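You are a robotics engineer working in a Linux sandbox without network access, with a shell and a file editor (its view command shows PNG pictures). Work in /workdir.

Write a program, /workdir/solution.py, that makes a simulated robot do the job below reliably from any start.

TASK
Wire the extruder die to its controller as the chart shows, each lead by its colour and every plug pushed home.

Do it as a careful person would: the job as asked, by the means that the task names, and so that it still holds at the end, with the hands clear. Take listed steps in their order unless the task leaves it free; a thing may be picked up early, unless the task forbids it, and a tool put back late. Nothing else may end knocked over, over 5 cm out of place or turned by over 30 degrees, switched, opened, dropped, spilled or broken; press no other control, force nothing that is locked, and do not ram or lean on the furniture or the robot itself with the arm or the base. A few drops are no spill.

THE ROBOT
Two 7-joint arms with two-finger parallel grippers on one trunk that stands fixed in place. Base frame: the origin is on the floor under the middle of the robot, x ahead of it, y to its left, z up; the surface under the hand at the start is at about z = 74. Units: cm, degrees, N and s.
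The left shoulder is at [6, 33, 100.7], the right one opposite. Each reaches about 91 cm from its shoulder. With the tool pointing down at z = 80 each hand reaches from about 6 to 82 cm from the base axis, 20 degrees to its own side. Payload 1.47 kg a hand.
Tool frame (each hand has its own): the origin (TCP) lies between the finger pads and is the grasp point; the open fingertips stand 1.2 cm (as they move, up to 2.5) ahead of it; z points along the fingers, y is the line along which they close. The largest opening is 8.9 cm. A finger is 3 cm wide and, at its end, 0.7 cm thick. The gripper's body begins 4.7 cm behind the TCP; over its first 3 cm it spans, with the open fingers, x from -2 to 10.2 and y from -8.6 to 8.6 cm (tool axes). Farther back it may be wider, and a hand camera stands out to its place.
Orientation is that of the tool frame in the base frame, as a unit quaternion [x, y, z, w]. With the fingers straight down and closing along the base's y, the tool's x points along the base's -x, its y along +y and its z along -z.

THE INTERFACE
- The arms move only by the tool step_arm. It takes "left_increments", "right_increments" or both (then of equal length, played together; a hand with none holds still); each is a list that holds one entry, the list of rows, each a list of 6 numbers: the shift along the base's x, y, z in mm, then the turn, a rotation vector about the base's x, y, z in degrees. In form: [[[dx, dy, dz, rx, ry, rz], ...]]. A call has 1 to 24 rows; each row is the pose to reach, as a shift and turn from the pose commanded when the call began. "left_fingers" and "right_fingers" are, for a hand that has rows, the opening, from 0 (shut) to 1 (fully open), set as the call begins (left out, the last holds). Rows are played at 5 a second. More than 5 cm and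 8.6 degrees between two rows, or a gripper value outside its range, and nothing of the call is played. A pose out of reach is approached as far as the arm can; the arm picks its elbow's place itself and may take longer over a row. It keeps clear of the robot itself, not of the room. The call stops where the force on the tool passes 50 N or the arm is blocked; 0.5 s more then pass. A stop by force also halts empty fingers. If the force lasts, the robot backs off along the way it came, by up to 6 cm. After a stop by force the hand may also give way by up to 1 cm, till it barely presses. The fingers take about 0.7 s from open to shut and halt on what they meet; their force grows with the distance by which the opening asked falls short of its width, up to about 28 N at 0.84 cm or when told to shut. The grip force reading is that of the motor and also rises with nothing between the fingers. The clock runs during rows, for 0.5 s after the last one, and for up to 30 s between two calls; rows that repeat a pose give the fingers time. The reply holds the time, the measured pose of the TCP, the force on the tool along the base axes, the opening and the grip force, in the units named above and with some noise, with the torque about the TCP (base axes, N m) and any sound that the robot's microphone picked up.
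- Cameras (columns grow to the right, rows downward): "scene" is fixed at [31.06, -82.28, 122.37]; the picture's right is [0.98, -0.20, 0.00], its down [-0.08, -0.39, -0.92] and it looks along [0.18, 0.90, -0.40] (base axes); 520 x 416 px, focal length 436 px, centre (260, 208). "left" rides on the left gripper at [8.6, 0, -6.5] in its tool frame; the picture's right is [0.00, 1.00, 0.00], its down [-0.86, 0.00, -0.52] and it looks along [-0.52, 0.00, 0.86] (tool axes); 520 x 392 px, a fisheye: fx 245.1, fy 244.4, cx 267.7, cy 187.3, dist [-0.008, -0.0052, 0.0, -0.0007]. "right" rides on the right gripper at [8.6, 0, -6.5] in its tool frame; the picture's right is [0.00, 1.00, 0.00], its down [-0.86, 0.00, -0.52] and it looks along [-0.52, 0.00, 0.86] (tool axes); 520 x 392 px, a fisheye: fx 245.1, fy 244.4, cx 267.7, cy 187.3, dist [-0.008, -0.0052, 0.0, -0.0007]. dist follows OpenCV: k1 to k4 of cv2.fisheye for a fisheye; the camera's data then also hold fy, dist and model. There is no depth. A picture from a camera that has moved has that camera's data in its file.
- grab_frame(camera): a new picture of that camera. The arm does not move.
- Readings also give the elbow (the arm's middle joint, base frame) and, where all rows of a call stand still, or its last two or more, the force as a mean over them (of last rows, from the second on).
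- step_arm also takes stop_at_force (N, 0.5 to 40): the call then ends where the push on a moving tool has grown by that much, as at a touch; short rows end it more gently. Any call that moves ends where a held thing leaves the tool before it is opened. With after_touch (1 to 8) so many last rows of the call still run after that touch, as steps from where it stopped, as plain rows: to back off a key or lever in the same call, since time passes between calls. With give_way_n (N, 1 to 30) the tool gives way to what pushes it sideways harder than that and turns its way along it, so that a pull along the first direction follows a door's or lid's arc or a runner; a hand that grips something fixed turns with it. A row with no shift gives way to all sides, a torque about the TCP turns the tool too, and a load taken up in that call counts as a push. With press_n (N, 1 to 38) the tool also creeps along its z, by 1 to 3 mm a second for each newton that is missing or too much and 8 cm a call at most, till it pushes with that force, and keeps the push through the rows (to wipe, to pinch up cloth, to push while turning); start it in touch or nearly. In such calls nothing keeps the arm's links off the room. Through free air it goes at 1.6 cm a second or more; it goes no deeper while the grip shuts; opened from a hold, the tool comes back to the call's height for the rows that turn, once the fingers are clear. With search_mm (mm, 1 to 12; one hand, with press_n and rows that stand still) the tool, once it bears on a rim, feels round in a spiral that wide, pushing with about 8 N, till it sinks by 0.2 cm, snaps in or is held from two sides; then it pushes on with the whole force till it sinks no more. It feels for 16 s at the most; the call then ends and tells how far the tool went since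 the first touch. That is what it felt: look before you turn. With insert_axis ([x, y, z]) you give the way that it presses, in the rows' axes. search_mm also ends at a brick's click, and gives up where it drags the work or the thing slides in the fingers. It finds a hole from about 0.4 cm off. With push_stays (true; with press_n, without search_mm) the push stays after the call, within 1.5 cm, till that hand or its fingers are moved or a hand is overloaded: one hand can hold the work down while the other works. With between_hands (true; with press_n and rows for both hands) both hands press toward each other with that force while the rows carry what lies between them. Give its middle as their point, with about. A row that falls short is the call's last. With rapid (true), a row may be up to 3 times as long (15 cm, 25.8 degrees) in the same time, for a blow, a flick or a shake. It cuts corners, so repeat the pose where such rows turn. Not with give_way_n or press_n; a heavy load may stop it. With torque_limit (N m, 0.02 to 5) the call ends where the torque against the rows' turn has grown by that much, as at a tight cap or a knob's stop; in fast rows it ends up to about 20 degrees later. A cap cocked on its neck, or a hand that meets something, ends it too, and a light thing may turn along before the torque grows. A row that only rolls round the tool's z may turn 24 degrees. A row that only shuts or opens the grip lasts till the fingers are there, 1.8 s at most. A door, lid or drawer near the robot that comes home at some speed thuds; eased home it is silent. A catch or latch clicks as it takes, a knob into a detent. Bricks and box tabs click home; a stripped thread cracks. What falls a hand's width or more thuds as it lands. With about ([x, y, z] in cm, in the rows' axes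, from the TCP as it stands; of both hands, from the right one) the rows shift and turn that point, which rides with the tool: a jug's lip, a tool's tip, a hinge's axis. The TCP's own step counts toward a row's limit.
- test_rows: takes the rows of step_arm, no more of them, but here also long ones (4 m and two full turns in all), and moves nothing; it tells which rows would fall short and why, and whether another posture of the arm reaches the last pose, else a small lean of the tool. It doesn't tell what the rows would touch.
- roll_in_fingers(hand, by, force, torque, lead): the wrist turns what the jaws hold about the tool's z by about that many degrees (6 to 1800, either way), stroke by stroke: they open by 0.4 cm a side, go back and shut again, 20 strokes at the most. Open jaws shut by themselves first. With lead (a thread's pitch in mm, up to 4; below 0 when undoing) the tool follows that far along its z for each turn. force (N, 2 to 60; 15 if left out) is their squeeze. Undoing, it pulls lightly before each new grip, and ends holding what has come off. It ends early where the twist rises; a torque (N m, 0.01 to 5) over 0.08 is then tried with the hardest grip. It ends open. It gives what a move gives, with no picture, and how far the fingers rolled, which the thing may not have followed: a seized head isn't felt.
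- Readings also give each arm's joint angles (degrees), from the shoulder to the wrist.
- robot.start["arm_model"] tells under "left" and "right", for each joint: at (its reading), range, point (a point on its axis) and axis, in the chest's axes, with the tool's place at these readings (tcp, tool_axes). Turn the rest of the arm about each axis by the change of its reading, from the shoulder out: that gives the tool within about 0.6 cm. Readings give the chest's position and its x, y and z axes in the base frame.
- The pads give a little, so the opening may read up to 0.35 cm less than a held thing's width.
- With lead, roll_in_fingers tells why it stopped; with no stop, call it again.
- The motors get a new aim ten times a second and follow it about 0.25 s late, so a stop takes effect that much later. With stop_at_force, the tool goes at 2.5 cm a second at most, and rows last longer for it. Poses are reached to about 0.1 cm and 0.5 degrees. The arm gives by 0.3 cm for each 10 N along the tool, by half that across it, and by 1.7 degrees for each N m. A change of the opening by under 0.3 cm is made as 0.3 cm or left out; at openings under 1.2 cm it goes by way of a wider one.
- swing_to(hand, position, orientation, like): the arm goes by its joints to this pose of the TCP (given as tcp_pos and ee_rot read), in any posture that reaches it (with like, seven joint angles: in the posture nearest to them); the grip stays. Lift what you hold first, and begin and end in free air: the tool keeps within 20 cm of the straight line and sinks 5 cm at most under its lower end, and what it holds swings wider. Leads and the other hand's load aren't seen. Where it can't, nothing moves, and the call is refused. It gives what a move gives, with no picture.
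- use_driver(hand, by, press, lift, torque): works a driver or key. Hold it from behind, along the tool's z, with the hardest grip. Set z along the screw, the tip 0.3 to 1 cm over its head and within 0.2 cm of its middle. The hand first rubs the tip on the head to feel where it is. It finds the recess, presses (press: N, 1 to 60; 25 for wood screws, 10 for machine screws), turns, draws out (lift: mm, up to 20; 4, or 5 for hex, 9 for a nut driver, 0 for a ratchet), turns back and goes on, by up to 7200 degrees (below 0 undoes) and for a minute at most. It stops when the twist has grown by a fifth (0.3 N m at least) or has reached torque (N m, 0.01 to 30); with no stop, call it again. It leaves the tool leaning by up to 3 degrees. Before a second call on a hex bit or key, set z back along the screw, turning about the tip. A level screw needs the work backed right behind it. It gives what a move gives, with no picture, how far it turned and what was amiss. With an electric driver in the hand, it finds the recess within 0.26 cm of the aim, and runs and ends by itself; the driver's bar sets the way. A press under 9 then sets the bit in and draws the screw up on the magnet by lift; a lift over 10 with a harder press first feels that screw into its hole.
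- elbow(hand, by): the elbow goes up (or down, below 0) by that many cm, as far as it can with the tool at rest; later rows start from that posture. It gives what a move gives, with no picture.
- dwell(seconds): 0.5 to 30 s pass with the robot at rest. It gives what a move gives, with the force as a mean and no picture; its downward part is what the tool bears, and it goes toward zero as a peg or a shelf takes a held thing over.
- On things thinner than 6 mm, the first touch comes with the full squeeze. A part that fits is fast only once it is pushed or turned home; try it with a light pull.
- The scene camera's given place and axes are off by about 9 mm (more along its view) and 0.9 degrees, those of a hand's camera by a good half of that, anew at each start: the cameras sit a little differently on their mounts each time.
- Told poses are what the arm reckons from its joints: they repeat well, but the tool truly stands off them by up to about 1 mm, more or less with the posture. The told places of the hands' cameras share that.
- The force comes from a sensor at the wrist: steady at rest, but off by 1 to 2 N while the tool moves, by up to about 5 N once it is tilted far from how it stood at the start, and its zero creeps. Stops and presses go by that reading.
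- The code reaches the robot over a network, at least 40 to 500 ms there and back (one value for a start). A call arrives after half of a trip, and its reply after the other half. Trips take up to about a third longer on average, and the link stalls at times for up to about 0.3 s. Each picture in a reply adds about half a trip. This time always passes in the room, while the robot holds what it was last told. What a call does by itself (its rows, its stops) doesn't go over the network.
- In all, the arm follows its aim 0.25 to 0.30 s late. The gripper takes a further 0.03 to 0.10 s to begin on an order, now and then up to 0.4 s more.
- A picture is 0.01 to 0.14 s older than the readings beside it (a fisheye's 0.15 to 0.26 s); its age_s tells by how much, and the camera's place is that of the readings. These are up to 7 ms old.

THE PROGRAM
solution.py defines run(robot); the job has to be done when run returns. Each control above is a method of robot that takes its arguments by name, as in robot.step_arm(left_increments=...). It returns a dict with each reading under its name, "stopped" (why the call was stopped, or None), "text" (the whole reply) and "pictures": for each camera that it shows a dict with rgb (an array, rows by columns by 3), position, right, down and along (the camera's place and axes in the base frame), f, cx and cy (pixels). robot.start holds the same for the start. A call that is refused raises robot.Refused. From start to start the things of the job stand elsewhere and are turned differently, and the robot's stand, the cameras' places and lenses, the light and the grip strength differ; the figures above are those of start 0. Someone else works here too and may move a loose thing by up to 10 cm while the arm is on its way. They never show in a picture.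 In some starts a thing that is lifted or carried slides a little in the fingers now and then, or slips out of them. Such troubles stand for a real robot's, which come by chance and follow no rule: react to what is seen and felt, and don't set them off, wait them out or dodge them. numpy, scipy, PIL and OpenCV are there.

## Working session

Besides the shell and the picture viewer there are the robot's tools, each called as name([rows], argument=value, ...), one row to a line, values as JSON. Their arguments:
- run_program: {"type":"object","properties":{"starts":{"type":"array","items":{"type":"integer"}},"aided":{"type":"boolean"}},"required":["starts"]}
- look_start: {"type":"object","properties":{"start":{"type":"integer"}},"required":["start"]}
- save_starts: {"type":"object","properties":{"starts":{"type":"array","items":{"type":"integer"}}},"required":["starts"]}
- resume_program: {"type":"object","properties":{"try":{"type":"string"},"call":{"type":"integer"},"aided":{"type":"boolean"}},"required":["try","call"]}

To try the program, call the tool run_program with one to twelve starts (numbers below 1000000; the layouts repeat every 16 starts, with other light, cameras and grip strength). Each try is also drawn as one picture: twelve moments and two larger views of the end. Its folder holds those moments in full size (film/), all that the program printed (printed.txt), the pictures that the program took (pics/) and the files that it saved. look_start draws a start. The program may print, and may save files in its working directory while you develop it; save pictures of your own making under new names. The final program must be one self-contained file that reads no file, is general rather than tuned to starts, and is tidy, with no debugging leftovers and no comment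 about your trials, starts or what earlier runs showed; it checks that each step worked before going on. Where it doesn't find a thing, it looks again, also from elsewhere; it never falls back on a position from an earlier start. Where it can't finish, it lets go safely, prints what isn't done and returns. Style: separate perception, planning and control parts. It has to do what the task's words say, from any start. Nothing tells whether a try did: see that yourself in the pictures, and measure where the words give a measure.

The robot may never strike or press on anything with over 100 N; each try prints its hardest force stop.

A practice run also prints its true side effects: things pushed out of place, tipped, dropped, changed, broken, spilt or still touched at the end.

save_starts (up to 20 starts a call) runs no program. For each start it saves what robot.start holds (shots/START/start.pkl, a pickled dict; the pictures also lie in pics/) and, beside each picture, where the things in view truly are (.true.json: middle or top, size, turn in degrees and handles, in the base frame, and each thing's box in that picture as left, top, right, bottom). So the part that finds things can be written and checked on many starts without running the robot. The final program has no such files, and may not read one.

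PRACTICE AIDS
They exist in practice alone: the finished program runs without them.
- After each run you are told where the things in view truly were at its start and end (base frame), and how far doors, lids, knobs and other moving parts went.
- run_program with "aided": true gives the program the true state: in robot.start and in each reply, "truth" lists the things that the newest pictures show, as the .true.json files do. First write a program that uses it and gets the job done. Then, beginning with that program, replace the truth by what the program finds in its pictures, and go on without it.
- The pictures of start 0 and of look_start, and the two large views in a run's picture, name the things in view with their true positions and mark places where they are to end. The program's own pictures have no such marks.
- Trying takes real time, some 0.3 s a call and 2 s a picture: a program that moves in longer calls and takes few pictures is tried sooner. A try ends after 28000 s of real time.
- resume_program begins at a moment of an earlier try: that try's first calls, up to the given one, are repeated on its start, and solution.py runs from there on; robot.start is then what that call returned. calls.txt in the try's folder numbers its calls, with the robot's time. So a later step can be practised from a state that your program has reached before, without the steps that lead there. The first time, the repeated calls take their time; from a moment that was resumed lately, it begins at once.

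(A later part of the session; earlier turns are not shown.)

```bash
cd /workdir && wc -l src/*.py && cat src/a_head.py && cat src/e_plan.py
```

```text
  261 src/a_head.py
  188 src/b_panel.py
  227 src/c_plug.py
  120 src/d_chart.py
  272 src/e_plan.py
  116 src/f_arm.py
  566 src/g_job.py
 1750 total
"""Wire the extruder die to its controller as the chart shows.

Units are cm and degrees in the robot's base frame. The file has four parts:
geometry, perception (pictures in, places out), planning (places in, poses out)
and control (the only part that talks to the robot).
"""
import functools
import itertools
from dataclasses import dataclass, field, replace

import cv2
import numpy as np
from scipy import ndimage
from scipy.optimize import least_squares, minimize
from scipy.spatial import cKDTree
from scipy.spatial.transform import Rotation

# ----------------------------------------------------------------------------
# Sizes of the equipment
# ----------------------------------------------------------------------------
BENCH_Z = 74.0              # rough; each hand feels for the true height
SOCKET_HEIGHT = 4.9         # above the bench
SOCKET_PITCH = 4.0
SOCKETS = 5
BOX_WIDTH, BOX_DEPTH, BOX_HEIGHT = 23.0, 13.0, 14.4
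TOP_HEIGHT, TOP_SETBACK = 24.0, 2.2     # the die's barrel and sensor
LEAD_LENGTH = 52.0

BODY_LENGTH, BODY_HEIGHT, BODY_ROUNDING = 2.8, 1.2, 0.22
RELIEF_LENGTH, RELIEF_RADII = 1.05, (0.39, 0.27)
CABLE_RADIUS = 0.22
CATCH_DEPTH = 0.37          # a plug meets its socket's catch this far short of home


@dataclass(frozen=True)
class PlugType:
    width: float            # of the body
    pin: float              # length of the metal part
    hole: float             # area of its socket's mouth
    flat: bool              # it fits only with its broad side up


BARREL = PlugType(1.3, 0.95, 0.33, False)
JACK = PlugType(1.3, 1.4, 0.16, False)
BLADE = PlugType(1.6, 0.9, 0.73, True)
PLUG_TYPES = {"red": BARREL, "black": BARREL, "green": JACK, "yellow": JACK, "blue": BLADE}
COLOURS = tuple(PLUG_TYPES)

# ----------------------------------------------------------------------------
# Geometry
# ----------------------------------------------------------------------------
UP = np.array([0.0, 0.0, 1.0])


def distance(first, second):
    return np.linalg.norm(np.subtract(first, second), axis=-1)


def heading(yaw):
    return np.array([np.cos(np.radians(yaw)), np.sin(np.radians(yaw)), 0.0])


def yaw_of(direction):
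    return np.degrees(np.arctan2(direction[1], direction[0]))


def wrap(angle):
    return (angle + 180.0) % 360.0 - 180.0


def attitude(yaw, pitch=0.0, roll=0.0):
    """Axes with x along the heading and raised by pitch, then rolled about x."""
    return Rotation.from_euler("ZYX", [yaw, -pitch, roll], degrees=True).as_matrix()


def tool_axes(yaw, lean=0.0, roll=0.0):
    """Fingers down and the camera at the back; lean swings the fingertips ahead."""
    return attitude(yaw, 0.0, roll) @ attitude(0.0, lean) @ np.diag([-1.0, 1.0, -1.0])


@dataclass(frozen=True)
class Pose:
    at: np.ndarray
    axes: np.ndarray

    def to_world(self, points):
        return np.asarray(points) @ self.axes.T + self.at

    def to_local(self, points):
        return (np.asarray(points) - self.at) @ self.axes

    def carrying(self, local):
        """A pose given in this one's frame, in the base frame."""
        return Pose(self.to_world(local.at), self.axes @ local.axes)

    def inverse(self):
        return Pose(-self.at @ self.axes, self.axes.T)

    def shifted(self, by):
        return Pose(self.at + by, self.axes)

    def turn_to(self, other):
        return Rotation.from_matrix(other.axes @ self.axes.T).as_rotvec(degrees=True)

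    def toward(self, other, share):
        turn = Rotation.from_rotvec(self.turn_to(other) * share, degrees=True).as_matrix()
        return Pose(self.at + (other.at - self.at) * share, turn @ self.axes)


def poses_along(waypoints, stride, turn=8.0):
    """Poses from the first waypoint (left out) through the others, in steps of limited size."""
    poses = []
    for start, end in zip(waypoints, waypoints[1:]):
        count = 1 + int(max(distance(start.at, end.at) / stride, np.linalg.norm(start.turn_to(end)) / turn))
        poses += [start.toward(end, k / count) for k in range(1, count + 1)]
    return poses


def grid(us, vs):
    return np.meshgrid(np.asarray(us, float), np.asarray(vs, float))


def steps(low, high, step):
    return np.arange(low, high + step / 2, step)


@dataclass(frozen=True)
class View:
    """A hand camera's picture, with the camera's pose (axes: right, down, along)."""
    rgb: np.ndarray
    pose: Pose
    focal: np.ndarray
    centre: np.ndarray
    dist: np.ndarray

    @staticmethod
    def of(picture):
        axes = np.array([picture["right"], picture["down"], picture["along"]], float).T
        return View(np.asarray(picture["rgb"], np.float32),
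                    Pose(np.array(picture["position"], float), axes),
                    np.array([picture["f"], picture["fy"]], float),
                    np.array([picture["cx"], picture["cy"]], float),
                    np.array(picture["dist"], float))

    def remounted(self, mount):
        """The view with the camera shifted and turned by mount, in its own axes."""
        turn = Rotation.from_rotvec(mount[3:], degrees=True).as_matrix()
        return replace(self, pose=Pose(self.pose.to_world(mount[:3]), self.pose.axes @ turn))

    def _stretch(self, angle):
        return 1 + sum(k * angle ** (2 * i + 2) for i, k in enumerate(self.dist))

    def project(self, points):
        local = self.pose.to_local(points)
        off_axis = np.hypot(local[..., 0], local[..., 1]) + 1e-9
        angle = np.minimum(np.arctan2(off_axis, local[..., 2]), 1.5)
        scale = angle * self._stretch(angle) / off_axis
        return local[..., :2] * scale[..., None] * self.focal + self.centre

    def rays(self, pixels):
        flat = (np.asarray(pixels, float) - self.centre) / self.focal
        radius = np.hypot(flat[..., 0], flat[..., 1]) + 1e-9
        angle = radius
        for _ in range(4):
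            angle = radius / self._stretch(angle)
        local = np.concatenate([flat * (np.sin(angle) / radius)[..., None],
                                np.cos(angle)[..., None]], axis=-1)
        return local @ self.pose.axes.T

    def on_level(self, pixels, z):
        """Where the pixels' rays meet the level plane at height z."""
        rays = self.rays(pixels)
        reach = (z - self.pose.at[2]) / np.minimum(rays[..., 2:], -1e-3)
        return self.pose.at + rays * reach

    def sample(self, image, points, outside=0.0):
        """The values of an image of this view at a 2-D array of world points."""
        pixels = self.project(points).astype(np.float32)
        return cv2.remap(image, pixels[..., 0], pixels[..., 1], cv2.INTER_LINEAR,
                         borderValue=(outside,) * 4)

    def grey(self):
        return self.rgb.mean(axis=2)


def blur(image, sigma):
    return cv2.GaussianBlur(np.asarray(image, np.float32), (0, 0), sigma)


def disc(radius):
    return cv2.getStructuringElement(cv2.MORPH_ELLIPSE, (2 * radius + 1,) * 2)


def ramp(values, zero, one):
    return np.clip((values - zero) / (one - zero), 0.0, 1.0)


def inside_by(outline, pixels):
    """How far the pixels lie inside the convex hull of the outline's points."""
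    hull = outline[cv2.convexHull(outline.astype(np.float32), returnPoints=False)[:, 0]]
    normals = (np.roll(hull, -1, axis=0) - hull)[:, ::-1] * [-1, 1]
    normals /= np.linalg.norm(normals, axis=1, keepdims=True) + 1e-9
    return (pixels @ normals.T - (hull * normals).sum(axis=1)).min(axis=-1)


@dataclass(frozen=True)
class Block:
    """A box with its sides along the axes of a pose."""
    pose: Pose
    low: tuple
    high: tuple

    def corners(self, margin=0.0):
        spans = zip(np.subtract(self.low, margin), np.add(self.high, margin))
        return self.pose.to_world(np.array(list(itertools.product(*spans))))

    def surface(self, spacing):
        ticks = [np.linspace(a, b, 2 + int((b - a) / spacing)) for a, b in zip(self.low, self.high)]
        points = np.stack(np.meshgrid(*ticks), axis=-1).reshape(-1, 3)
        return self.pose.to_world(points[((points == self.low) | (points == self.high)).any(axis=1)])

    def distance(self, points):
        """From the surface, below 0 inside."""
        local = self.pose.to_local(points)
        beyond = np.maximum(self.low - local, local - self.high)
        return np.linalg.norm(np.maximum(beyond, 0), axis=-1) + np.minimum(beyond.max(axis=-1), 0)


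def fingertip_reach(gap):
    """How far the fingertips, which swing on links, stand ahead of the TCP."""
    return np.sqrt(5.5 ** 2 - (gap / 2 - 0.89) ** 2) - 3.0


def fingertips(tool, gap):
    tip = fingertip_reach(gap)
    return [Block(tool, (-1.5, side, tip - 1.4), (1.5, side + 0.72, tip)) for side in (gap / 2, -gap / 2 - 0.72)]


def gripper_blocks(tool, gap):
    """The shape of the fingers, of the knuckles that they swing on and of the gripper's front."""
    tip, half, knuckle = fingertip_reach(gap), gap / 2, 5.45 + 0.36 * gap
    blocks = fingertips(tool, gap)
    for depth, outer, back, front in ((1.5, half + 1.3, tip - 3.2, tip - 1.4), (1.6, half + 1.8, tip - 4.5, tip - 3.2),
                                      (1.6, knuckle - 1.4, -4.2, tip - 4.5), (1.8, knuckle, -7.5, -4.2)):
        blocks += [Block(tool, (-depth, low, back), (depth, high, front))
                   for low, high in ((half, outer), (-outer, -half))]
    return blocks + [Block(tool, (-2.4, -5.2, -8.0), (2.4, 5.2, -4.7))]


def hand_blocks(tool, gap):
    """The shape of a whole hand: the gripper, its body, its connector, the camera and the wrist."""
    return gripper_blocks(tool, gap) + [Block(tool, (-3.7, -5.2, -16.0), (3.7, 5.2, -8.0)),
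                                        Block(tool, (-5.5, -2.0, -13.0), (0.0, 2.0, -8.0)),
                                        Block(tool, (0.0, -2.0, -13.0), (11.0, 2.0, -5.5)),
                                        Block(tool, (-5.1, -5.1, -28.0), (5.1, 5.1, -16.0))]


def lowest_point(tool, gap):
    return min(tip.corners()[:, 2].min() for tip in fingertips(tool, gap))

# ----------------------------------------------------------------------------
# Planning
# ----------------------------------------------------------------------------
LEAN = 14.0                 # keeps the gripper's body off the box while plugging in
GRIP_SETBACK = 0.5          # of the fingertips' middle behind the middle of the plug's body
OPEN_GAP = 8.88
CAMERA_IN_HAND = np.array([8.6, 0.0, -6.5])
INWARD_TURN, OUTWARD_TURN = 35.0, 185.0     # what the wrist allows, from facing ahead


@functools.lru_cache(maxsize=None)
def hand_surface(gap):
    blocks = hand_blocks(Pose(np.zeros(3), np.eye(3)), gap)
    return np.concatenate([block.surface(0.5) for block in blocks[:2]] + [block.surface(1.2) for block in blocks[2:]])


def clearance(tool, gap, obstacles):
    points = tool.to_world(hand_surface(round(float(gap), 1)))
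    return min((block.distance(points).min() for block in obstacles), default=np.inf)


def made_clear(tool, gap, obstacles, way, margin=1.2):
    """The pose, shifted the given way as far as it takes to clear the obstacles."""
    for _ in range(40):
        if clearance(tool, gap, obstacles) >= margin:
            break
        tool = tool.shifted(way)
    return tool


def outward_yaw(yaw, outward):
    """A heading counted toward the hand's own side, in the range that its wrist turns through."""
    return wrap(yaw * outward - 90) + 90


def tool_yaw(tool):
    return yaw_of(tool.axes[:, 1]) - 90


def route(start, goal, gap, obstacles, outward, lift=0.0):
    """Waypoints from start to goal that keep the hand off the boxes; lift raises those between."""
    turn = outward * (outward_yaw(tool_yaw(goal), outward) - outward_yaw(tool_yaw(start), outward))
    margin = min(1.5, *(clearance(end, gap, obstacles) - 0.2 for end in (start, goal)))
    for back, up in ((0, 0), (3, 0), (6, 0), (3, 6), (10, 3), (6, 14), (16, 6), (8, 28)):
        aside = np.array([-back, 0.0, up + lift])
        first, last = start.shifted(aside), goal.shifted(aside)
        between = [first, last] if aside.any() else []
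        if abs(turn) > 140:
            halfway = Pose((first.at + last.at) / 2, attitude(turn / 2) @ start.axes)
            between.insert(len(between) // 2, halfway)
        if all(clearance(pose, gap, obstacles) >= margin for pose in poses_along([start, *between, goal], 2.0, 10.0)):
            break
    return [*between, goal]


def facing(panel, back, up, lean, turn=0.0, right=0.0):
    """A pose from which the hand's camera sees a panel."""
    return Pose(panel.at(right, up, back), tool_axes(panel.yaw + turn, lean))


def overlooking(place, height):
    """A pose from which the hand's camera sees the bench all round a place on it."""
    return Pose(place + [7.0, 0.0, height], tool_axes(0.0, -13.0))


def looking_down(place, yaw, height):
    """A pose with the hand's camera at a height straight above a place."""
    axes = tool_axes(yaw, -20.0)
    return Pose(place + height * UP - axes @ CAMERA_IN_HAND, axes)


@dataclass(frozen=True)
class Grip:
    """A way to get hold of a lead.

    Only from an "exact" one can the plug be plugged in. The others serve to move it: by its
    "body", by its "cable", or with the shut fingers as a "hook" behind the cable.
    """
    kind: str
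    tool: Pose
    gap: float              # of the fingers on the way in
    width: float            # of what they take
    cost: float = 0.0

    @property
    def place(self):
        return self.tool.to_world([0.0, 0.0, fingertip_reach(self.gap)])


def fingers_round(place, yaw, lean, roll, gap, lowest):
    """The tool's pose with the fingertips on both sides of a place and down to a height."""
    axes = tool_axes(yaw, lean, roll)
    tool = Pose(place - axes[:, 2] * fingertip_reach(gap), axes)
    slide = attitude(yaw, 0.0, roll)[:, 2]
    return tool.shifted(slide * (lowest - lowest_point(tool, gap)) / slide[2])


def exact_grip(plug, gap):
    """The grip that leaves a plug's front free and leans away from its socket."""
    place = plug.middle - GRIP_SETBACK * heading(plug.yaw)
    tool = fingers_round(place, plug.yaw, LEAN, 0.0, gap, plug.middle[2] - BODY_HEIGHT / 2 + 0.12)
    return Grip("exact", tool, gap, plug.kind.width)


def clutter(sight, colour, grip, level):
    """The area of other leads, or of unseen bench, that the closing fingers sweep."""
    reach = grip.gap / 2 + 0.85
    x, y = grid(steps(-1.6, 1.6, 0.1), steps(-reach, reach, 0.1))
    points = grip.tool.to_world(np.stack([x, y, np.full_like(x, fingertip_reach(grip.gap))], axis=-1))
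    points[..., 2] = level
    foreign = np.maximum(ramp(sight.others(colour), 0.3, 0.7), 0.3 * (1 - sight.bench))
    return sight.view.sample(foreign.astype(np.float32), points, 0.3).sum() * 0.01


def crossed_by(sight, plug, along):
    """The area of other leads that lie over a plug's body within a finger's width of a place on it."""
    x, y = grid(steps(max(along - 1.6, -2.2), min(along + 1.6, 1.3), 0.1), steps(-0.4, 0.4, 0.1))
    top = plug.pose.to_world(np.stack([x, y, np.where(x < -1.4, 0.3, 0.6)], axis=-1))
    return sight.view.sample(ramp(sight.others(plug.colour), 0.3, 0.7), top).sum() * 0.01


def exact_grips(sight, plug, bench_z):
    for cost, play in ((0.0, 1.3), (0.1, 0.8)):
        grip = exact_grip(plug, plug.kind.width + play)
        swept = clutter(sight, plug.colour, grip, bench_z + 0.3)
        yield replace(grip, cost=cost if swept < 0.12 else cost + 1.5 + 4 * swept)


def body_grips(sight, plug, bench_z):
    """Upright grips on a plug's body, ones above the cables beside it, and ones tilted away from a box."""
    postures = ((0, 0.12), (0, 0.52), (-10, 0.05), (10, 0.05), (-16, 0.05), (16, 0.05))
    for (roll, lowest), along, turn in itertools.product(postures, (0.0, -0.9, 0.9, -1.7, 1.7), (0, 180)):
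        gap = plug.kind.width + (0.7 if roll else 1.1)
        tool = fingers_round(plug.pose.to_world([along, 0.0, 0.0]), plug.yaw + turn, 0.0, roll, gap, bench_z + lowest)
        grip = Grip("body", tool, gap, plug.kind.width)
        swept = clutter(sight, plug.colour, grip, bench_z + 0.3) * (0.15 if lowest > 0.2 else 0.7)
        effort = 1.0 + (roll / 24) ** 2 + turn / 900 + lowest + abs(along) / 4
        yield replace(grip, cost=effort + swept + 4 * crossed_by(sight, plug, along))


def cable_grips(sight, plug, bench_z, panel):
    """Grips on the cable behind a plug, and hooks between it and a panel that it lies too near to."""
    is_near = min(block.distance(plug.middle) for block in panel.housing()) < 6.0
    for on_cable in trace_cable(sight, plug, bench_z)[1::2]:
        back = distance(on_cable.at, plug.middle)
        grips = [Grip("cable", fingers_round(on_cable.at, yaw_of(on_cable.axes[:, 0]) + turn, 0.0, 0.0, 1.8, bench_z),
                      1.8, 2 * CABLE_RADIUS, 2.0 + back / 10) for turn in (0, 180) if back > 4.0]
        if is_near:
            tool = fingers_round(on_cable.at + 1.9 * panel.inward, panel.yaw, LEAN, 0.0, 0.0, bench_z + 0.05)
            grips.append(Grip("hook", tool, 0.0, 0.0, 2.0 + back / 10))
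        for grip in grips:
            yield replace(grip, cost=grip.cost + clutter(sight, plug.colour, grip, bench_z + 0.3))


def way_in(grip):
    """Poses on the way down to a grip, the grip's own first."""
    return [grip.tool.shifted(-back * grip.tool.axes[:, 2]) for back in (0.0, 3.0, 6.0, 9.0)]


def room_for(grip, obstacles):
    return min(clearance(tool, grip.gap, obstacles) for tool in way_in(grip))


def choose_grip(sight, plug, bench_z, panels, other_plugs, outward, failed, moves):
    """The best grip on a plug that the hand can reach, or None.

    Failed lists grips to be shunned; moves tells how often the plug has been moved already.
    """
    boxes = [block for panel in panels for block in panel.housing()]

    def is_free(grip):
        yaw = outward_yaw(tool_yaw(grip.tool), outward)
        return (-INWARD_TURN <= yaw <= (150.0 if grip.kind == "exact" else OUTWARD_TURN)
                and room_for(grip, boxes) > 0.3
                and clearance(grip.tool, grip.gap, [other.block() for other in other_plugs]) > 0.1)

    def burdened(grip):
        repeats = sum(old.kind == grip.kind and distance(old.place, grip.place) < 0.8 for old in failed)
        return replace(grip, cost=grip.cost + 1.5 * repeats + 0.6 * moves * (grip.kind != "exact"))

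    def best_of(*grips):
        return next(filter(is_free, sorted(map(burdened, grips), key=lambda grip: grip.cost)), None)

    exact = [grip for grip in exact_grips(sight, plug, bench_z) if grip.cost < 2.0 + moves]
    best = best_of(*exact)
    if best is None or best.cost > 1.0:
        nearest = min(panels, key=lambda panel: distance(panel.middle, plug.middle))
        best = best_of(*exact, *body_grips(sight, plug, bench_z), *cable_grips(sight, plug, bench_z, nearest))
    return best


def under_arch(panel, socket, outward, points):
    """How far points lie inside the part of the bench that a lead from this socket arches over."""
    local = Pose(panel.socket(socket), attitude(panel.yaw)).to_local(points)
    out, inboard = -local[..., 0], -local[..., 1] * outward
    return np.min([inboard + 4.5, 30.0 - inboard, 14.0 + np.clip(inboard, 0.0, 9.0) - out], axis=0)


def clear_spots(sight, bench_z, near, boxes, own_colour=None, drawback=None):
    """Places with bare bench round them and close to near, best first; drawback rates places further."""
    cell = 0.25
    x, y = grid(near[0] + steps(-28, 28, cell), near[1] + steps(-28, 28, cell))
    points = np.stack([x, y, np.full_like(x, bench_z)], axis=-1)
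    taken = np.max([lead for colour, lead in sight.leads.items() if colour != own_colour], axis=0)
    if own_colour:
        taken = taken * (cv2.dilate(sight.leads[own_colour], disc(2)) < 0.5)
    free = sight.view.sample(cv2.dilate(np.maximum(taken, 1 - sight.bench), disc(1)), points, 1.0) < 0.3
    room = cv2.distanceTransform(free.astype(np.uint8), cv2.DIST_L2, 5) * cell
    off_boxes = np.min([block.distance(points) for block in boxes], axis=0)
    merit = np.minimum(room, 3.6) - 0.07 * distance(points, near) - np.maximum(0.0, 9.0 - off_boxes)
    if drawback:
        merit -= drawback(points)
    spots = []
    for _ in range(12):
        spots.append(points.reshape(-1, 3)[merit.argmax()])
        merit[distance(points, spots[-1]) < 2.5] = -np.inf
    return spots


def laying_pose(tool, gap, held, spot, outward, lowest):
    """Where the hand has to go for the plug that it holds to lie on a spot, turned for an exact grip."""
    plug = tool.carrying(held)
    plug_yaw, hand_yaw = (outward_yaw(yaw, outward) for yaw in (yaw_of(plug.axes[:, 0]), tool_yaw(tool)))
    turn = np.clip(plug_yaw, -5.0, 120.0) - plug_yaw
    turn = np.clip(hand_yaw + turn, -INWARD_TURN, OUTWARD_TURN) - hand_yaw
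    turned = Pose(tool.at, attitude(outward * turn) @ tool.axes)
    shift = spot - turned.to_world(held.at)
    if np.linalg.norm(held.at) > 4.5:
        turned, shift = tool, (spot - plug.at) * 1.4
    return turned.shifted([*shift[:2], lowest - lowest_point(turned, gap)])


def choose_laying(poses, held, colour, boxes):
    """The first of the poses that leaves room to let go of the held plug and to grip it anew."""
    def room(tool):
        lying = tool.carrying(held)
        regrip = exact_grip(Plug(colour, lying.at, yaw_of(lying.axes[:, 0])), 2.9)
        return min(1.5, clearance(tool, 2.9, boxes), room_for(regrip, boxes))

    return max(poses, key=room)


def seated_plug(panel, socket, colour):
    return Plug(colour, panel.socket(socket) - BODY_LENGTH / 2 * panel.inward, panel.yaw)


def plugging_pose(home, obstacles):
    """The pose for a plug in its socket that keeps the hand clear of the obstacles, or None.

    A round plug can be rolled for this, and the hand with it.
    """
    in_plug = home.pose.inverse().carrying(exact_grip(home, home.kind.width).tool)
    way = np.array([[0.0, 0.0, 0.0], [0.0, 0.0, 2.5], [-1.6, 0.0, 0.0], [-3.4, 0.0, 0.0]]) @ home.pose.axes.T
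    for roll in (0,) if home.kind.flat else (0, 12, -12, 24, -24, 36, -36):
        rolled = Pose(home.middle, attitude(home.yaw, 0.0, roll))
        if all(clearance(rolled.carrying(in_plug).shifted(by), 2.2, obstacles) > 0.3 for by in way):
            return rolled
    return None


def shift_for_room(home, neighbour, side, most):
    """How far a box has to go to its right (side 1) or left to leave room at another's socket."""
    shifts = steps(0.0, most, 0.25)
    return next((shift for shift in shifts if plugging_pose(home, neighbour.moved(side * shift).housing())), most)


def shoving_pose(panel, side, off):
    """The pose for shut fingers that are to shift a box to its right (side 1) or left, a way off its side."""
    place = panel.at(-side * (BOX_WIDTH / 2 + off), BOX_HEIGHT - SOCKET_HEIGHT - 2.0, -2.5)
    return fingers_round(place, panel.yaw, 20.0, -20.0 * side, 0.0, place[2])
```

```bash
cd /workdir && cat src/f_arm.py
```

```text
# ----------------------------------------------------------------------------
# Control: one arm
# ----------------------------------------------------------------------------
class Setback(Exception):
    """A step didn't have the effect that it should have."""


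def heard(sound, reply):
    return any("heard" in line and sound in line for line in reply.get("text", "").splitlines())


class Arm:
    FAST, CARRYING, CAREFUL = 4.0, 2.0, 0.3     # cm for each row
    SHOULDER_Y = 33.0
    # The two sets of joint angles that hold the elbow out to the side, where no two joints are in line.
    EASY_POSTURES = ([95, -35, -70, 100, -25, 100, -150], [-85, 35, 110, 100, -25, 100, -150])

    def __init__(self, robot, side):
        self.robot, self.side = robot, side
        self.outward = 1 if side == "left" else -1
        self.mount = np.zeros(6)
        self.bench_z = BENCH_Z
        self.held = None            # the pose in the hand of the plug that it holds
        self.heard_pop = False
        self._read(robot.start)

    def _read(self, reply):
        self.pose = Pose(np.array(reply[self.side + "_tcp_pos"], float),
                         Rotation.from_quat(reply[self.side + "_ee_rot"]).as_matrix())
        self.gap = reply[self.side + "_finger_gap"]
        self.joints = reply[self.side + "_joint angles"]
        self.elbow_out = reply[self.side + "_elbow"][1] * self.outward - self.SHOULDER_Y
        self.force = np.array(reply[self.side + "_contact_force"], float)
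        self.heard_pop |= heard("pop", reply)

    def step(self, poses, gap=None, **options):
        """Play one row for each pose, and return the reply."""
        rows = [[*map(float, 10 * (pose.at - self.pose.at)), *map(float, self.pose.turn_to(pose))] for pose in poses]
        options[self.side + "_increments"] = [rows]
        if gap is not None:
            options[self.side + "_fingers"] = float(min(1.0, gap / OPEN_GAP))
        try:
            reply = self.robot.step_arm(**options)
        except self.robot.Refused as refusal:
            raise Setback(f"a move was refused: {refusal}") from refusal
        self._read(reply)
        return reply

    def follow(self, waypoints, stride, gap=None, **options):
        """Go through the waypoints; returns why the move was stopped, or None."""
        legs = list(waypoints)
        while legs:
            poses = []
            while legs and len(poses) < 20:
                leg = poses_along([poses[-1] if poses else self.pose, legs[0]], stride)
                if len(poses) + len(leg) <= 20:
                    legs.pop(0)
                poses += leg[:20 - len(poses)]
            stopped = self.step(poses + poses[-1:], gap, **options)["stopped"]
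            if stopped:
                return stopped
            if distance(self.pose.at, poses[-1].at) > 1.5 or np.linalg.norm(self.pose.turn_to(poses[-1])) > 12:
                return "it fell short"
        return None

    def go(self, waypoints, stride=FAST, gap=None):
        stopped = self.follow(waypoints, stride, gap)
        if stopped:
            raise Setback(f"the {self.side} hand was stopped on its way: {stopped}")

    def travel(self, goal, obstacles, gap=None):
        """Go round the obstacles to the goal with an empty hand, by way of an easy posture if need be."""
        def way_to(pose):
            return route(self.pose, pose, max(self.gap, gap or 0.0), obstacles, self.outward)

        wrist_is_flipped = self.joints[5] < -10.0
        if wrist_is_flipped or self.follow(way_to(goal), self.FAST, gap):
            free_air = Pose(np.array([36.0, 26.0 * self.outward, BENCH_Z + 34.0]), tool_axes(0.0))
            self.follow(way_to(Pose(free_air.at - 8.0 * UP, tool_axes(0.0, 15.0))), self.FAST)
            self.swing(free_air)
            self.go(way_to(goal), self.FAST, gap)

    def swing(self, goal):
        """Go to the goal in an easy posture, through free air; returns whether that could be done."""
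        for posture in sorted(self.EASY_POSTURES, key=lambda posture: distance(posture, self.joints)):
            try:
                self._read(self.robot.swing_to(hand=self.side, position=goal.at.tolist(), like=posture,
                                               orientation=Rotation.from_matrix(goal.axes).as_quat().tolist()))
                return True
            except self.robot.Refused:
                continue
        return False

    def ease(self):
        """With the hand in free air, take the elbow out and the shoulder from its limits if need be."""
        if self.elbow_out < 8.0 or max(abs(self.joints[0]), abs(self.joints[2])) > 145.0:
            self.swing(self.pose)

    def feel_toward(self, goal, force, stride=CAREFUL):
        """Go slowly to the goal or till a touch; returns how far short of it the hand is."""
        self.follow([goal], stride, stop_at_force=force)
        return distance(self.pose.at, goal.at)

    def set_fingers(self, gap, sink=0.0):
        self.step([self.pose.shifted(-sink * UP)] * 4, gap)

    def look(self):
        """A picture from the hand's camera, with the camera's place as it is told."""
        reply = self.robot.grab_frame(camera=self.side)
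        self.heard_pop |= heard("pop", reply)
        return View.of(reply["pictures"][self.side])

    def fingertip_height(self):
        return lowest_point(self.pose, self.gap)
```

```bash
cd /workdir && sed -n 1,330p src/g_job.py
```

```text
# ----------------------------------------------------------------------------
# Control: the job
# ----------------------------------------------------------------------------
MOST_ATTEMPTS = 45
MOST_SHIFT = 4.2            # of a box that stands in the hand's way
FAR_STANCE, CLOSE_STANCE = (14, 14, 18, 0), (3, 11, 8, 0)   # back, up, lean and turn of a hand that faces a panel


@dataclass(eq=False)
class Station:
    """One box, with the arm that serves it."""
    arm: Arm
    panel: Panel = None
    name: str = "box"
    labels: list = None
    near_strip: np.ndarray = None                       # how the labels look from close by
    far_strip: np.ndarray = None                        # and in the overview
    hole_areas: list = None
    sockets: dict = field(default_factory=dict)         # colour: socket
    seated: list = field(default_factory=list)          # colours, in the order that they went in
    setbacks: dict = field(default_factory=lambda: dict.fromkeys(COLOURS, 0))
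    moves: dict = field(default_factory=lambda: dict.fromkeys(COLOURS, 0))
    overview: Sight = None
    was_emptied: bool = False

    def home_of(self, colour):
        return seated_plug(self.panel, self.sockets[colour], colour)

    def arch(self, colour, points):
        return under_arch(self.panel, self.sockets[colour], self.arm.outward, points)

    def is_in_place(self):
        """Whether the overview shows the box as it was."""
        panel, likeness = match_panel(self.overview.view, self.panel, self.far_strip)
        return likeness > 0.8 and panel.offset_to(self.panel) < 0.6

    def follow_box(self, view, tolerance):
        panel, likeness = track_panel(view, self.panel, self.near_strip)
        if likeness > 0.7 and panel.offset_to(self.panel) > tolerance:
            self.panel = panel


@dataclass(eq=False)
class Choice:
    """A plug that is wanted at a box, with the way to get hold of it."""
    station: Station
    plug: Plug
    grip: Grip
    makes_way: bool = False     # it is only to be moved from where other leads will lie

    @property
    def is_promising(self):
        """Whether it is worth a close look, which may show a grip that the overview didn't."""
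        return self.station.setbacks[self.plug.colour] < (6 if self.grip else 2)

    @property
    def is_direct(self):
        return self.grip is not None and self.grip.kind == "exact"


class Wiring:
    def __init__(self, robot):
        self.stations = [Station(Arm(robot, side)) for side in ("left", "right")]
        self.failed_grips = []
        self.phantoms = []

    def other(self, station):
        return self.stations[1 - self.stations.index(station)]

    def boxes(self):
        return [block for station in self.stations if station.panel for block in station.panel.housing()]

    def open_ends(self):
        return [(station, colour) for station in self.stations for colour in COLOURS if colour not in station.seated]

    def sight(self, arm):
        """What the hand's camera shows of the bench."""
        covers = gripper_blocks(arm.pose, arm.gap) + self.boxes()
        for station in self.stations:
            covers += [station.home_of(colour).block() for colour in station.seated]
            covers += hand_blocks(station.arm.pose, station.arm.gap) if station.arm is not arm else []
        return Sight(arm.look().remounted(arm.mount), covers)

    def make_room(self, station, place):
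        """Send the other hand aside if it is near a place where this one is to work."""
        idle = self.other(station).arm
        spare = (idle.pose.at[1] - place[1]) * idle.outward - 32.0
        if spare < 0:
            idle.travel(idle.pose.shifted([0.0, (2.0 - spare) * idle.outward, 0.0]), self.boxes())

    # --- getting to know the work place ---

    def find_boxes(self):
        found = []
        for x, shift in ((58, 0), (69, 0), (62, 14), (62, -14), (48, 0), (78, 0)):
            for station in self.stations:
                guess = Panel(np.array([x, 6.0 + shift + 17 * station.arm.outward, BENCH_Z + SOCKET_HEIGHT]), 0.0)
                pose = facing(guess, 15.0, 22.0, 18.0)
                self.make_room(station, pose.at)
                station.arm.travel(pose, [], OPEN_GAP)
                found += find_panels(station.arm.look(), BENCH_Z)
            panels = [panel for _, panel in distinct_panels(found)[:2]]
            if len(panels) == 2:
                for station, panel in zip(self.stations, sorted(panels, key=lambda panel: -panel.middle[1])):
                    station.panel = panel
                return
        raise Setback("the die and the controller weren't both found")

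    def rise_over(self, station, shift=(0.0, 0.0)):
        """Bring the open hand high over the bench before its box."""
        arm = station.arm
        place = station.panel.middle + [shift[0] - 16.0, (9.0 + shift[1]) * arm.outward, -SOCKET_HEIGHT]
        pose = overlooking(place, 33.0)
        self.make_room(station, pose.at)
        if distance(arm.pose.at, pose.at) > 0.5 or arm.gap < OPEN_GAP - 1.0:
            arm.travel(pose, self.boxes(), OPEN_GAP)
            arm.ease()

    def overlook(self, station, shift=(0.0, 0.0)):
        self.rise_over(station, shift)
        station.overview = self.sight(station.arm)

    def note_place(self, station):
        """Keep the look of a box, whose place is known, in a new overview."""
        self.overlook(station)
        station.far_strip = label_strip(station.overview.view, station.panel)

    def face(self, station, back, up, lean, turn):
        """A view of a box's panel, with the camera's place as it is told."""
        arm = station.arm
        pose = facing(station.panel, back, up, lean, turn * arm.outward)
        pose = made_clear(pose, OPEN_GAP, self.boxes(), -station.panel.inward)
        self.make_room(station, pose.at)
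        arm.travel(pose, self.boxes(), OPEN_GAP)
        return arm.look()

    def survey(self, station):
        """Look at a box from ever nearer, following it if it has been moved; returns the last view."""
        for stance, tolerance in ((FAR_STANCE, 0.6), (CLOSE_STANCE, 0.25)):
            view = self.face(station, *stance).remounted(station.arm.mount)
            station.follow_box(view, tolerance)
        return view

    def feel_bench(self, station):
        """Touch bare places till two agree, to know the bench's height as this arm reckons it."""
        arm, heights = station.arm, []
        self.overlook(station)
        near = station.panel.at(-8.0 * arm.outward, 0.0, 14.0)
        for spot in clear_spots(station.overview, BENCH_Z, near, self.boxes())[:5]:
            above, below = (fingers_round(spot, 0.0, 0.0, 0.0, 1.4, BENCH_Z + height) for height in (1.8, -1.5))
            self.make_room(station, spot)
            arm.go([above.shifted(6.0 * UP), above], gap=1.4)
            if arm.feel_toward(below, 3.0, 0.2) > 0.2:
                heights = sorted(heights + [arm.fingertip_height()])
            arm.go([above.shifted(6.0 * UP)])
            if len(heights) > 1 and heights[1] - heights[0] < 0.15:
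                arm.bench_z = np.mean(heights[:2])
                return
        raise Setback("the bench wasn't felt")

    def measure_panel(self, station):
        """Fit the panel's place and the camera's mount to views from several sides; read the labels."""
        arm, views, holes = station.arm, [], []
        for stance in (FAR_STANCE, (6, 10, 26, 0), (7, 7, 12, -15), (5, 5, 14, 15), (8, 8, 12, 50), CLOSE_STANCE):
            views.append(self.face(station, *stance))
            panel = station.panel
            if len(holes) < 4:
                seen = [other for _, other in find_panels(views[-1], arm.bench_z)
                        if distance(other.middle, panel.middle) < 12]
                panel = seen[0] if seen else panel
                eye = views[-1].pose.at
                panel = replace(panel, middle=eye + (panel.middle - eye) * (eye[2] - arm.bench_z - SOCKET_HEIGHT)
                                / (eye[2] - panel.middle[2]))
            station.panel, arm.mount, holes = fit_panel(views, panel, arm.mount, True)
        in_last_view = sum(view == len(views) - 1 for view, _, _ in holes)
        if len(holes) < 15 or in_last_view < 2 or len({socket for _, socket, _ in holes}) < SOCKETS:
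            raise Setback(f"the sockets on the {arm.side} weren't made out")
        station.hole_areas = [np.median([area for _, k, area in holes if k == socket]) for socket in range(SOCKETS)]
        station.labels = read_labels(views[1].remounted(arm.mount), station.panel)
        station.near_strip = label_strip(views[-1].remounted(arm.mount), station.panel)

    def read_wiring(self):
        """Read the chart, and match its two columns of names with the labels on the boxes."""
        station = self.stations[1]
        middle = np.mean([each.panel.middle for each in self.stations], axis=0)
        for aside, ahead, lean in ((-6, -2, 46), (-20, 0, 46), (8, 0, 46), (-6, -10, 55), (-6, 6, 42)):
            pose = Pose(middle + [ahead, aside, 35.0], tool_axes(0.0, lean))
            self.make_room(station, pose.at)
            station.arm.travel(pose, self.boxes(), OPEN_GAP)
            chart = read_chart(station.arm.look().remounted(station.arm.mount))
            if chart is None:
                continue
            readings = [[match_sockets({colour: chart[colour][column] for colour in COLOURS}, each.labels, each.hole_areas)
                         for column in (0, 1)] for each in self.stations]
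            columns = max(((0, 1), (1, 0)), key=lambda pair: sum(readings[k][pair[k]].merit for k in (0, 1)))
            chosen = [readings[k][columns[k]] for k in (0, 1)]
            if min(reading.lead for reading in chosen) > 0.08:
                for each, reading, column in zip(self.stations, chosen, columns):
                    each.name, each.sockets = ("die", "controller")[column], reading.sockets
                return
        raise Setback("the chart couldn't be read")

    def prepare(self):
        retried(self.find_boxes)
        for station in self.stations:
            for step in (self.feel_bench, self.measure_panel, self.note_place):
                retried(step, station)
        retried(self.read_wiring)

    def shift_neighbour(self, station, colour):
        """Slide the other box a little aside if it leaves the hand no room at a socket."""
        arm, other = station.arm, self.other(station)
        first_place = other.panel.at(0.0, 0.0, -BOX_DEPTH / 2)
        for _ in range(3):
            most = MOST_SHIFT - distance(other.panel.at(0.0, 0.0, -BOX_DEPTH / 2), first_place)
            shift = shift_for_room(station.home_of(colour), other.panel, arm.outward, max(most, 0.0))
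            if shift < 0.2:
                return
            beside, through = (shoving_pose(other.panel, arm.outward, off) for off in (2.0, 0.3 - shift))
            self.make_room(station, through.at)
            arm.travel(beside.shifted(4.0 * UP), self.boxes(), 0.0)
            if arm.feel_toward(beside, 4.0) < 0.3:
                arm.feel_toward(through, 35.0)
            arm.go([beside, beside.shifted(4.0 * UP)], 1.5)
            self.rise_over(station)
            self.survey(other)

    # --- choosing the next plug ---

    def loose_plugs(self):
        """The plugs in the two overviews, each with the sight that shows it best."""
        found = [(plug, station.overview, match - distance(plug.middle, station.overview.view.pose.at) / 100)
                 for station in self.stations for plug, match in find_plugs(station.overview, station.arm.bench_z)]
        farthest = max(station.panel.middle[0] for station in self.stations) + 12.0
        plugs = []
        for plug, sight, _ in sorted(found, key=lambda entry: -entry[2]):
            known = self.phantoms + [other for other, _ in plugs]
            if plug.middle[0] < farthest and not any(plug.is_same(other) for other in known):
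                plugs.append((plug, sight))
        return plugs

    def plug_for(self, station, colour, plugs):
        """Which of the loose plugs is the end of a lead that goes to this box, or None."""
        ends = [entry for entry in plugs if entry[0].colour == colour][:2]
        outward = station.arm.outward
        if ends and colour in self.other(station).seated:
            return ends[0]
        if len(ends) == 2:
            return max(ends, key=lambda entry: entry[0].middle[1] * outward)
        halfway = np.mean([each.panel.middle[1] for each in self.stations])
        if ends and (ends[0][0].pose.to_world([25.0, 0.0, 0.0])[1] - halfway) * outward > 0:
            return ends[0]
        return None

    def grip_for(self, station, plug, sight, plugs):
        others = [other for other in plugs if not plug.is_same(other)]
        others += [each.home_of(colour) for each in self.stations for colour in each.seated]
        near = [other for other in others if distance(other.middle, plug.middle) < 22]
        arm = station.arm
        panels = [each.panel for each in self.stations]
        return choose_grip(sight, plug, arm.bench_z, panels, near, arm.outward, self.failed_grips,
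                           station.moves[plug.colour])

    def wanted_plugs(self):
        """The loose plugs that are still wanted, looked for from elsewhere too if none can be gripped."""
        for shift in ((0, 0), (-12, 4), (8, 14), (0, -14), (-4, 24)):
            for station in self.stations:
                self.overlook(station, shift)
                if not any(shift) and not station.is_in_place():
                    self.survey(station)
                    self.note_place(station)
            plugs = self.loose_plugs()
            ends = [(station, self.plug_for(station, colour, plugs)) for station, colour in self.open_ends()]
            wanted = [Choice(station, end[0], self.grip_for(station, *end, [plug for plug, _ in plugs]))
                      for station, end in ends if end]
            if any(choice.is_promising for choice in wanted):
                return wanted
            self.phantoms.clear()
        return []

    def next_choice(self):
        """The plug to deal with next, or None: first those that plugged leads would come to lie over."""
        def exposure(choice):
            return max(station.arch(colour, choice.plug.middle) for station in self.stations for colour in COLOURS)

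        def urgency(choice):
            station, colour = choice.station, choice.plug.colour
            return exposure(choice) + 4.0 * (colour in self.other(station).seated) - 5.0 * max(0, station.setbacks[colour] - 1)

        def buried_by(choice):
            return [other for other in wanted if other.plug.colour != choice.plug.colour
                    and choice.station.arch(choice.plug.colour, other.plug.middle) > 0]

        wanted = self.wanted_plugs()
        ranked = sorted((choice for choice in wanted if choice.is_promising), key=urgency, reverse=True)
        if not ranked:
            return None
        for choice in ranked[:1] + [choice for choice in ranked if exposure(choice) > 0]:
            if not (choice.is_direct and buried_by(choice)):
                return replace(choice, makes_way=bool(buried_by(choice)))
        for other in sorted(buried_by(ranked[0]), key=exposure):
            if other.is_promising and other.station.moves[other.plug.colour] < 3:
                return replace(other, makes_way=True)
        return min(ranked, key=lambda choice: len(buried_by(choice)))

    # --- handling a plug ---

    def look_closely(self, station, plug, grip):
        """Look straight down on a plug, following it if it has moved; returns it and a grip on it."""
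        arm = station.arm
        for _ in range(3):
            yaw = tool_yaw(grip.tool) if grip and grip.kind != "hook" else 90.0 * arm.outward
            place = grip.place if grip else plug.pose.to_world([-6.0, 0.0, 0.0])
            pose = looking_down((plug.middle + place) / 2, yaw, 19.5 + 0.6 * distance(plug.middle, place))
            arm.travel(made_clear(pose, 2.9, self.boxes(), -station.panel.inward), self.boxes(), 2.9)
            sight = self.sight(arm)
            plugs = [other for other, _ in find_plugs(sight, arm.bench_z)]
            same = [other for other in plugs if other.colour == plug.colour and distance(other.middle, plug.middle) < 15]
            refitted, match = fit_plug([sight], plug)
            if not same and match < 0.5:
                self.phantoms.append(plug)
                raise Setback(f"the {plug.colour} plug isn't where it was seen")
            expected, plug = plug, min(same, key=lambda other: distance(other.middle, plug.middle), default=refitted)
            grip = self.grip_for(station, plug, sight, plugs)
            if grip is None:
                raise Setback(f"there is no room to grip the {plug.colour} plug")
            if distance(plug.middle, expected.middle) < 3.0:
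                break
        return plug, grip
```

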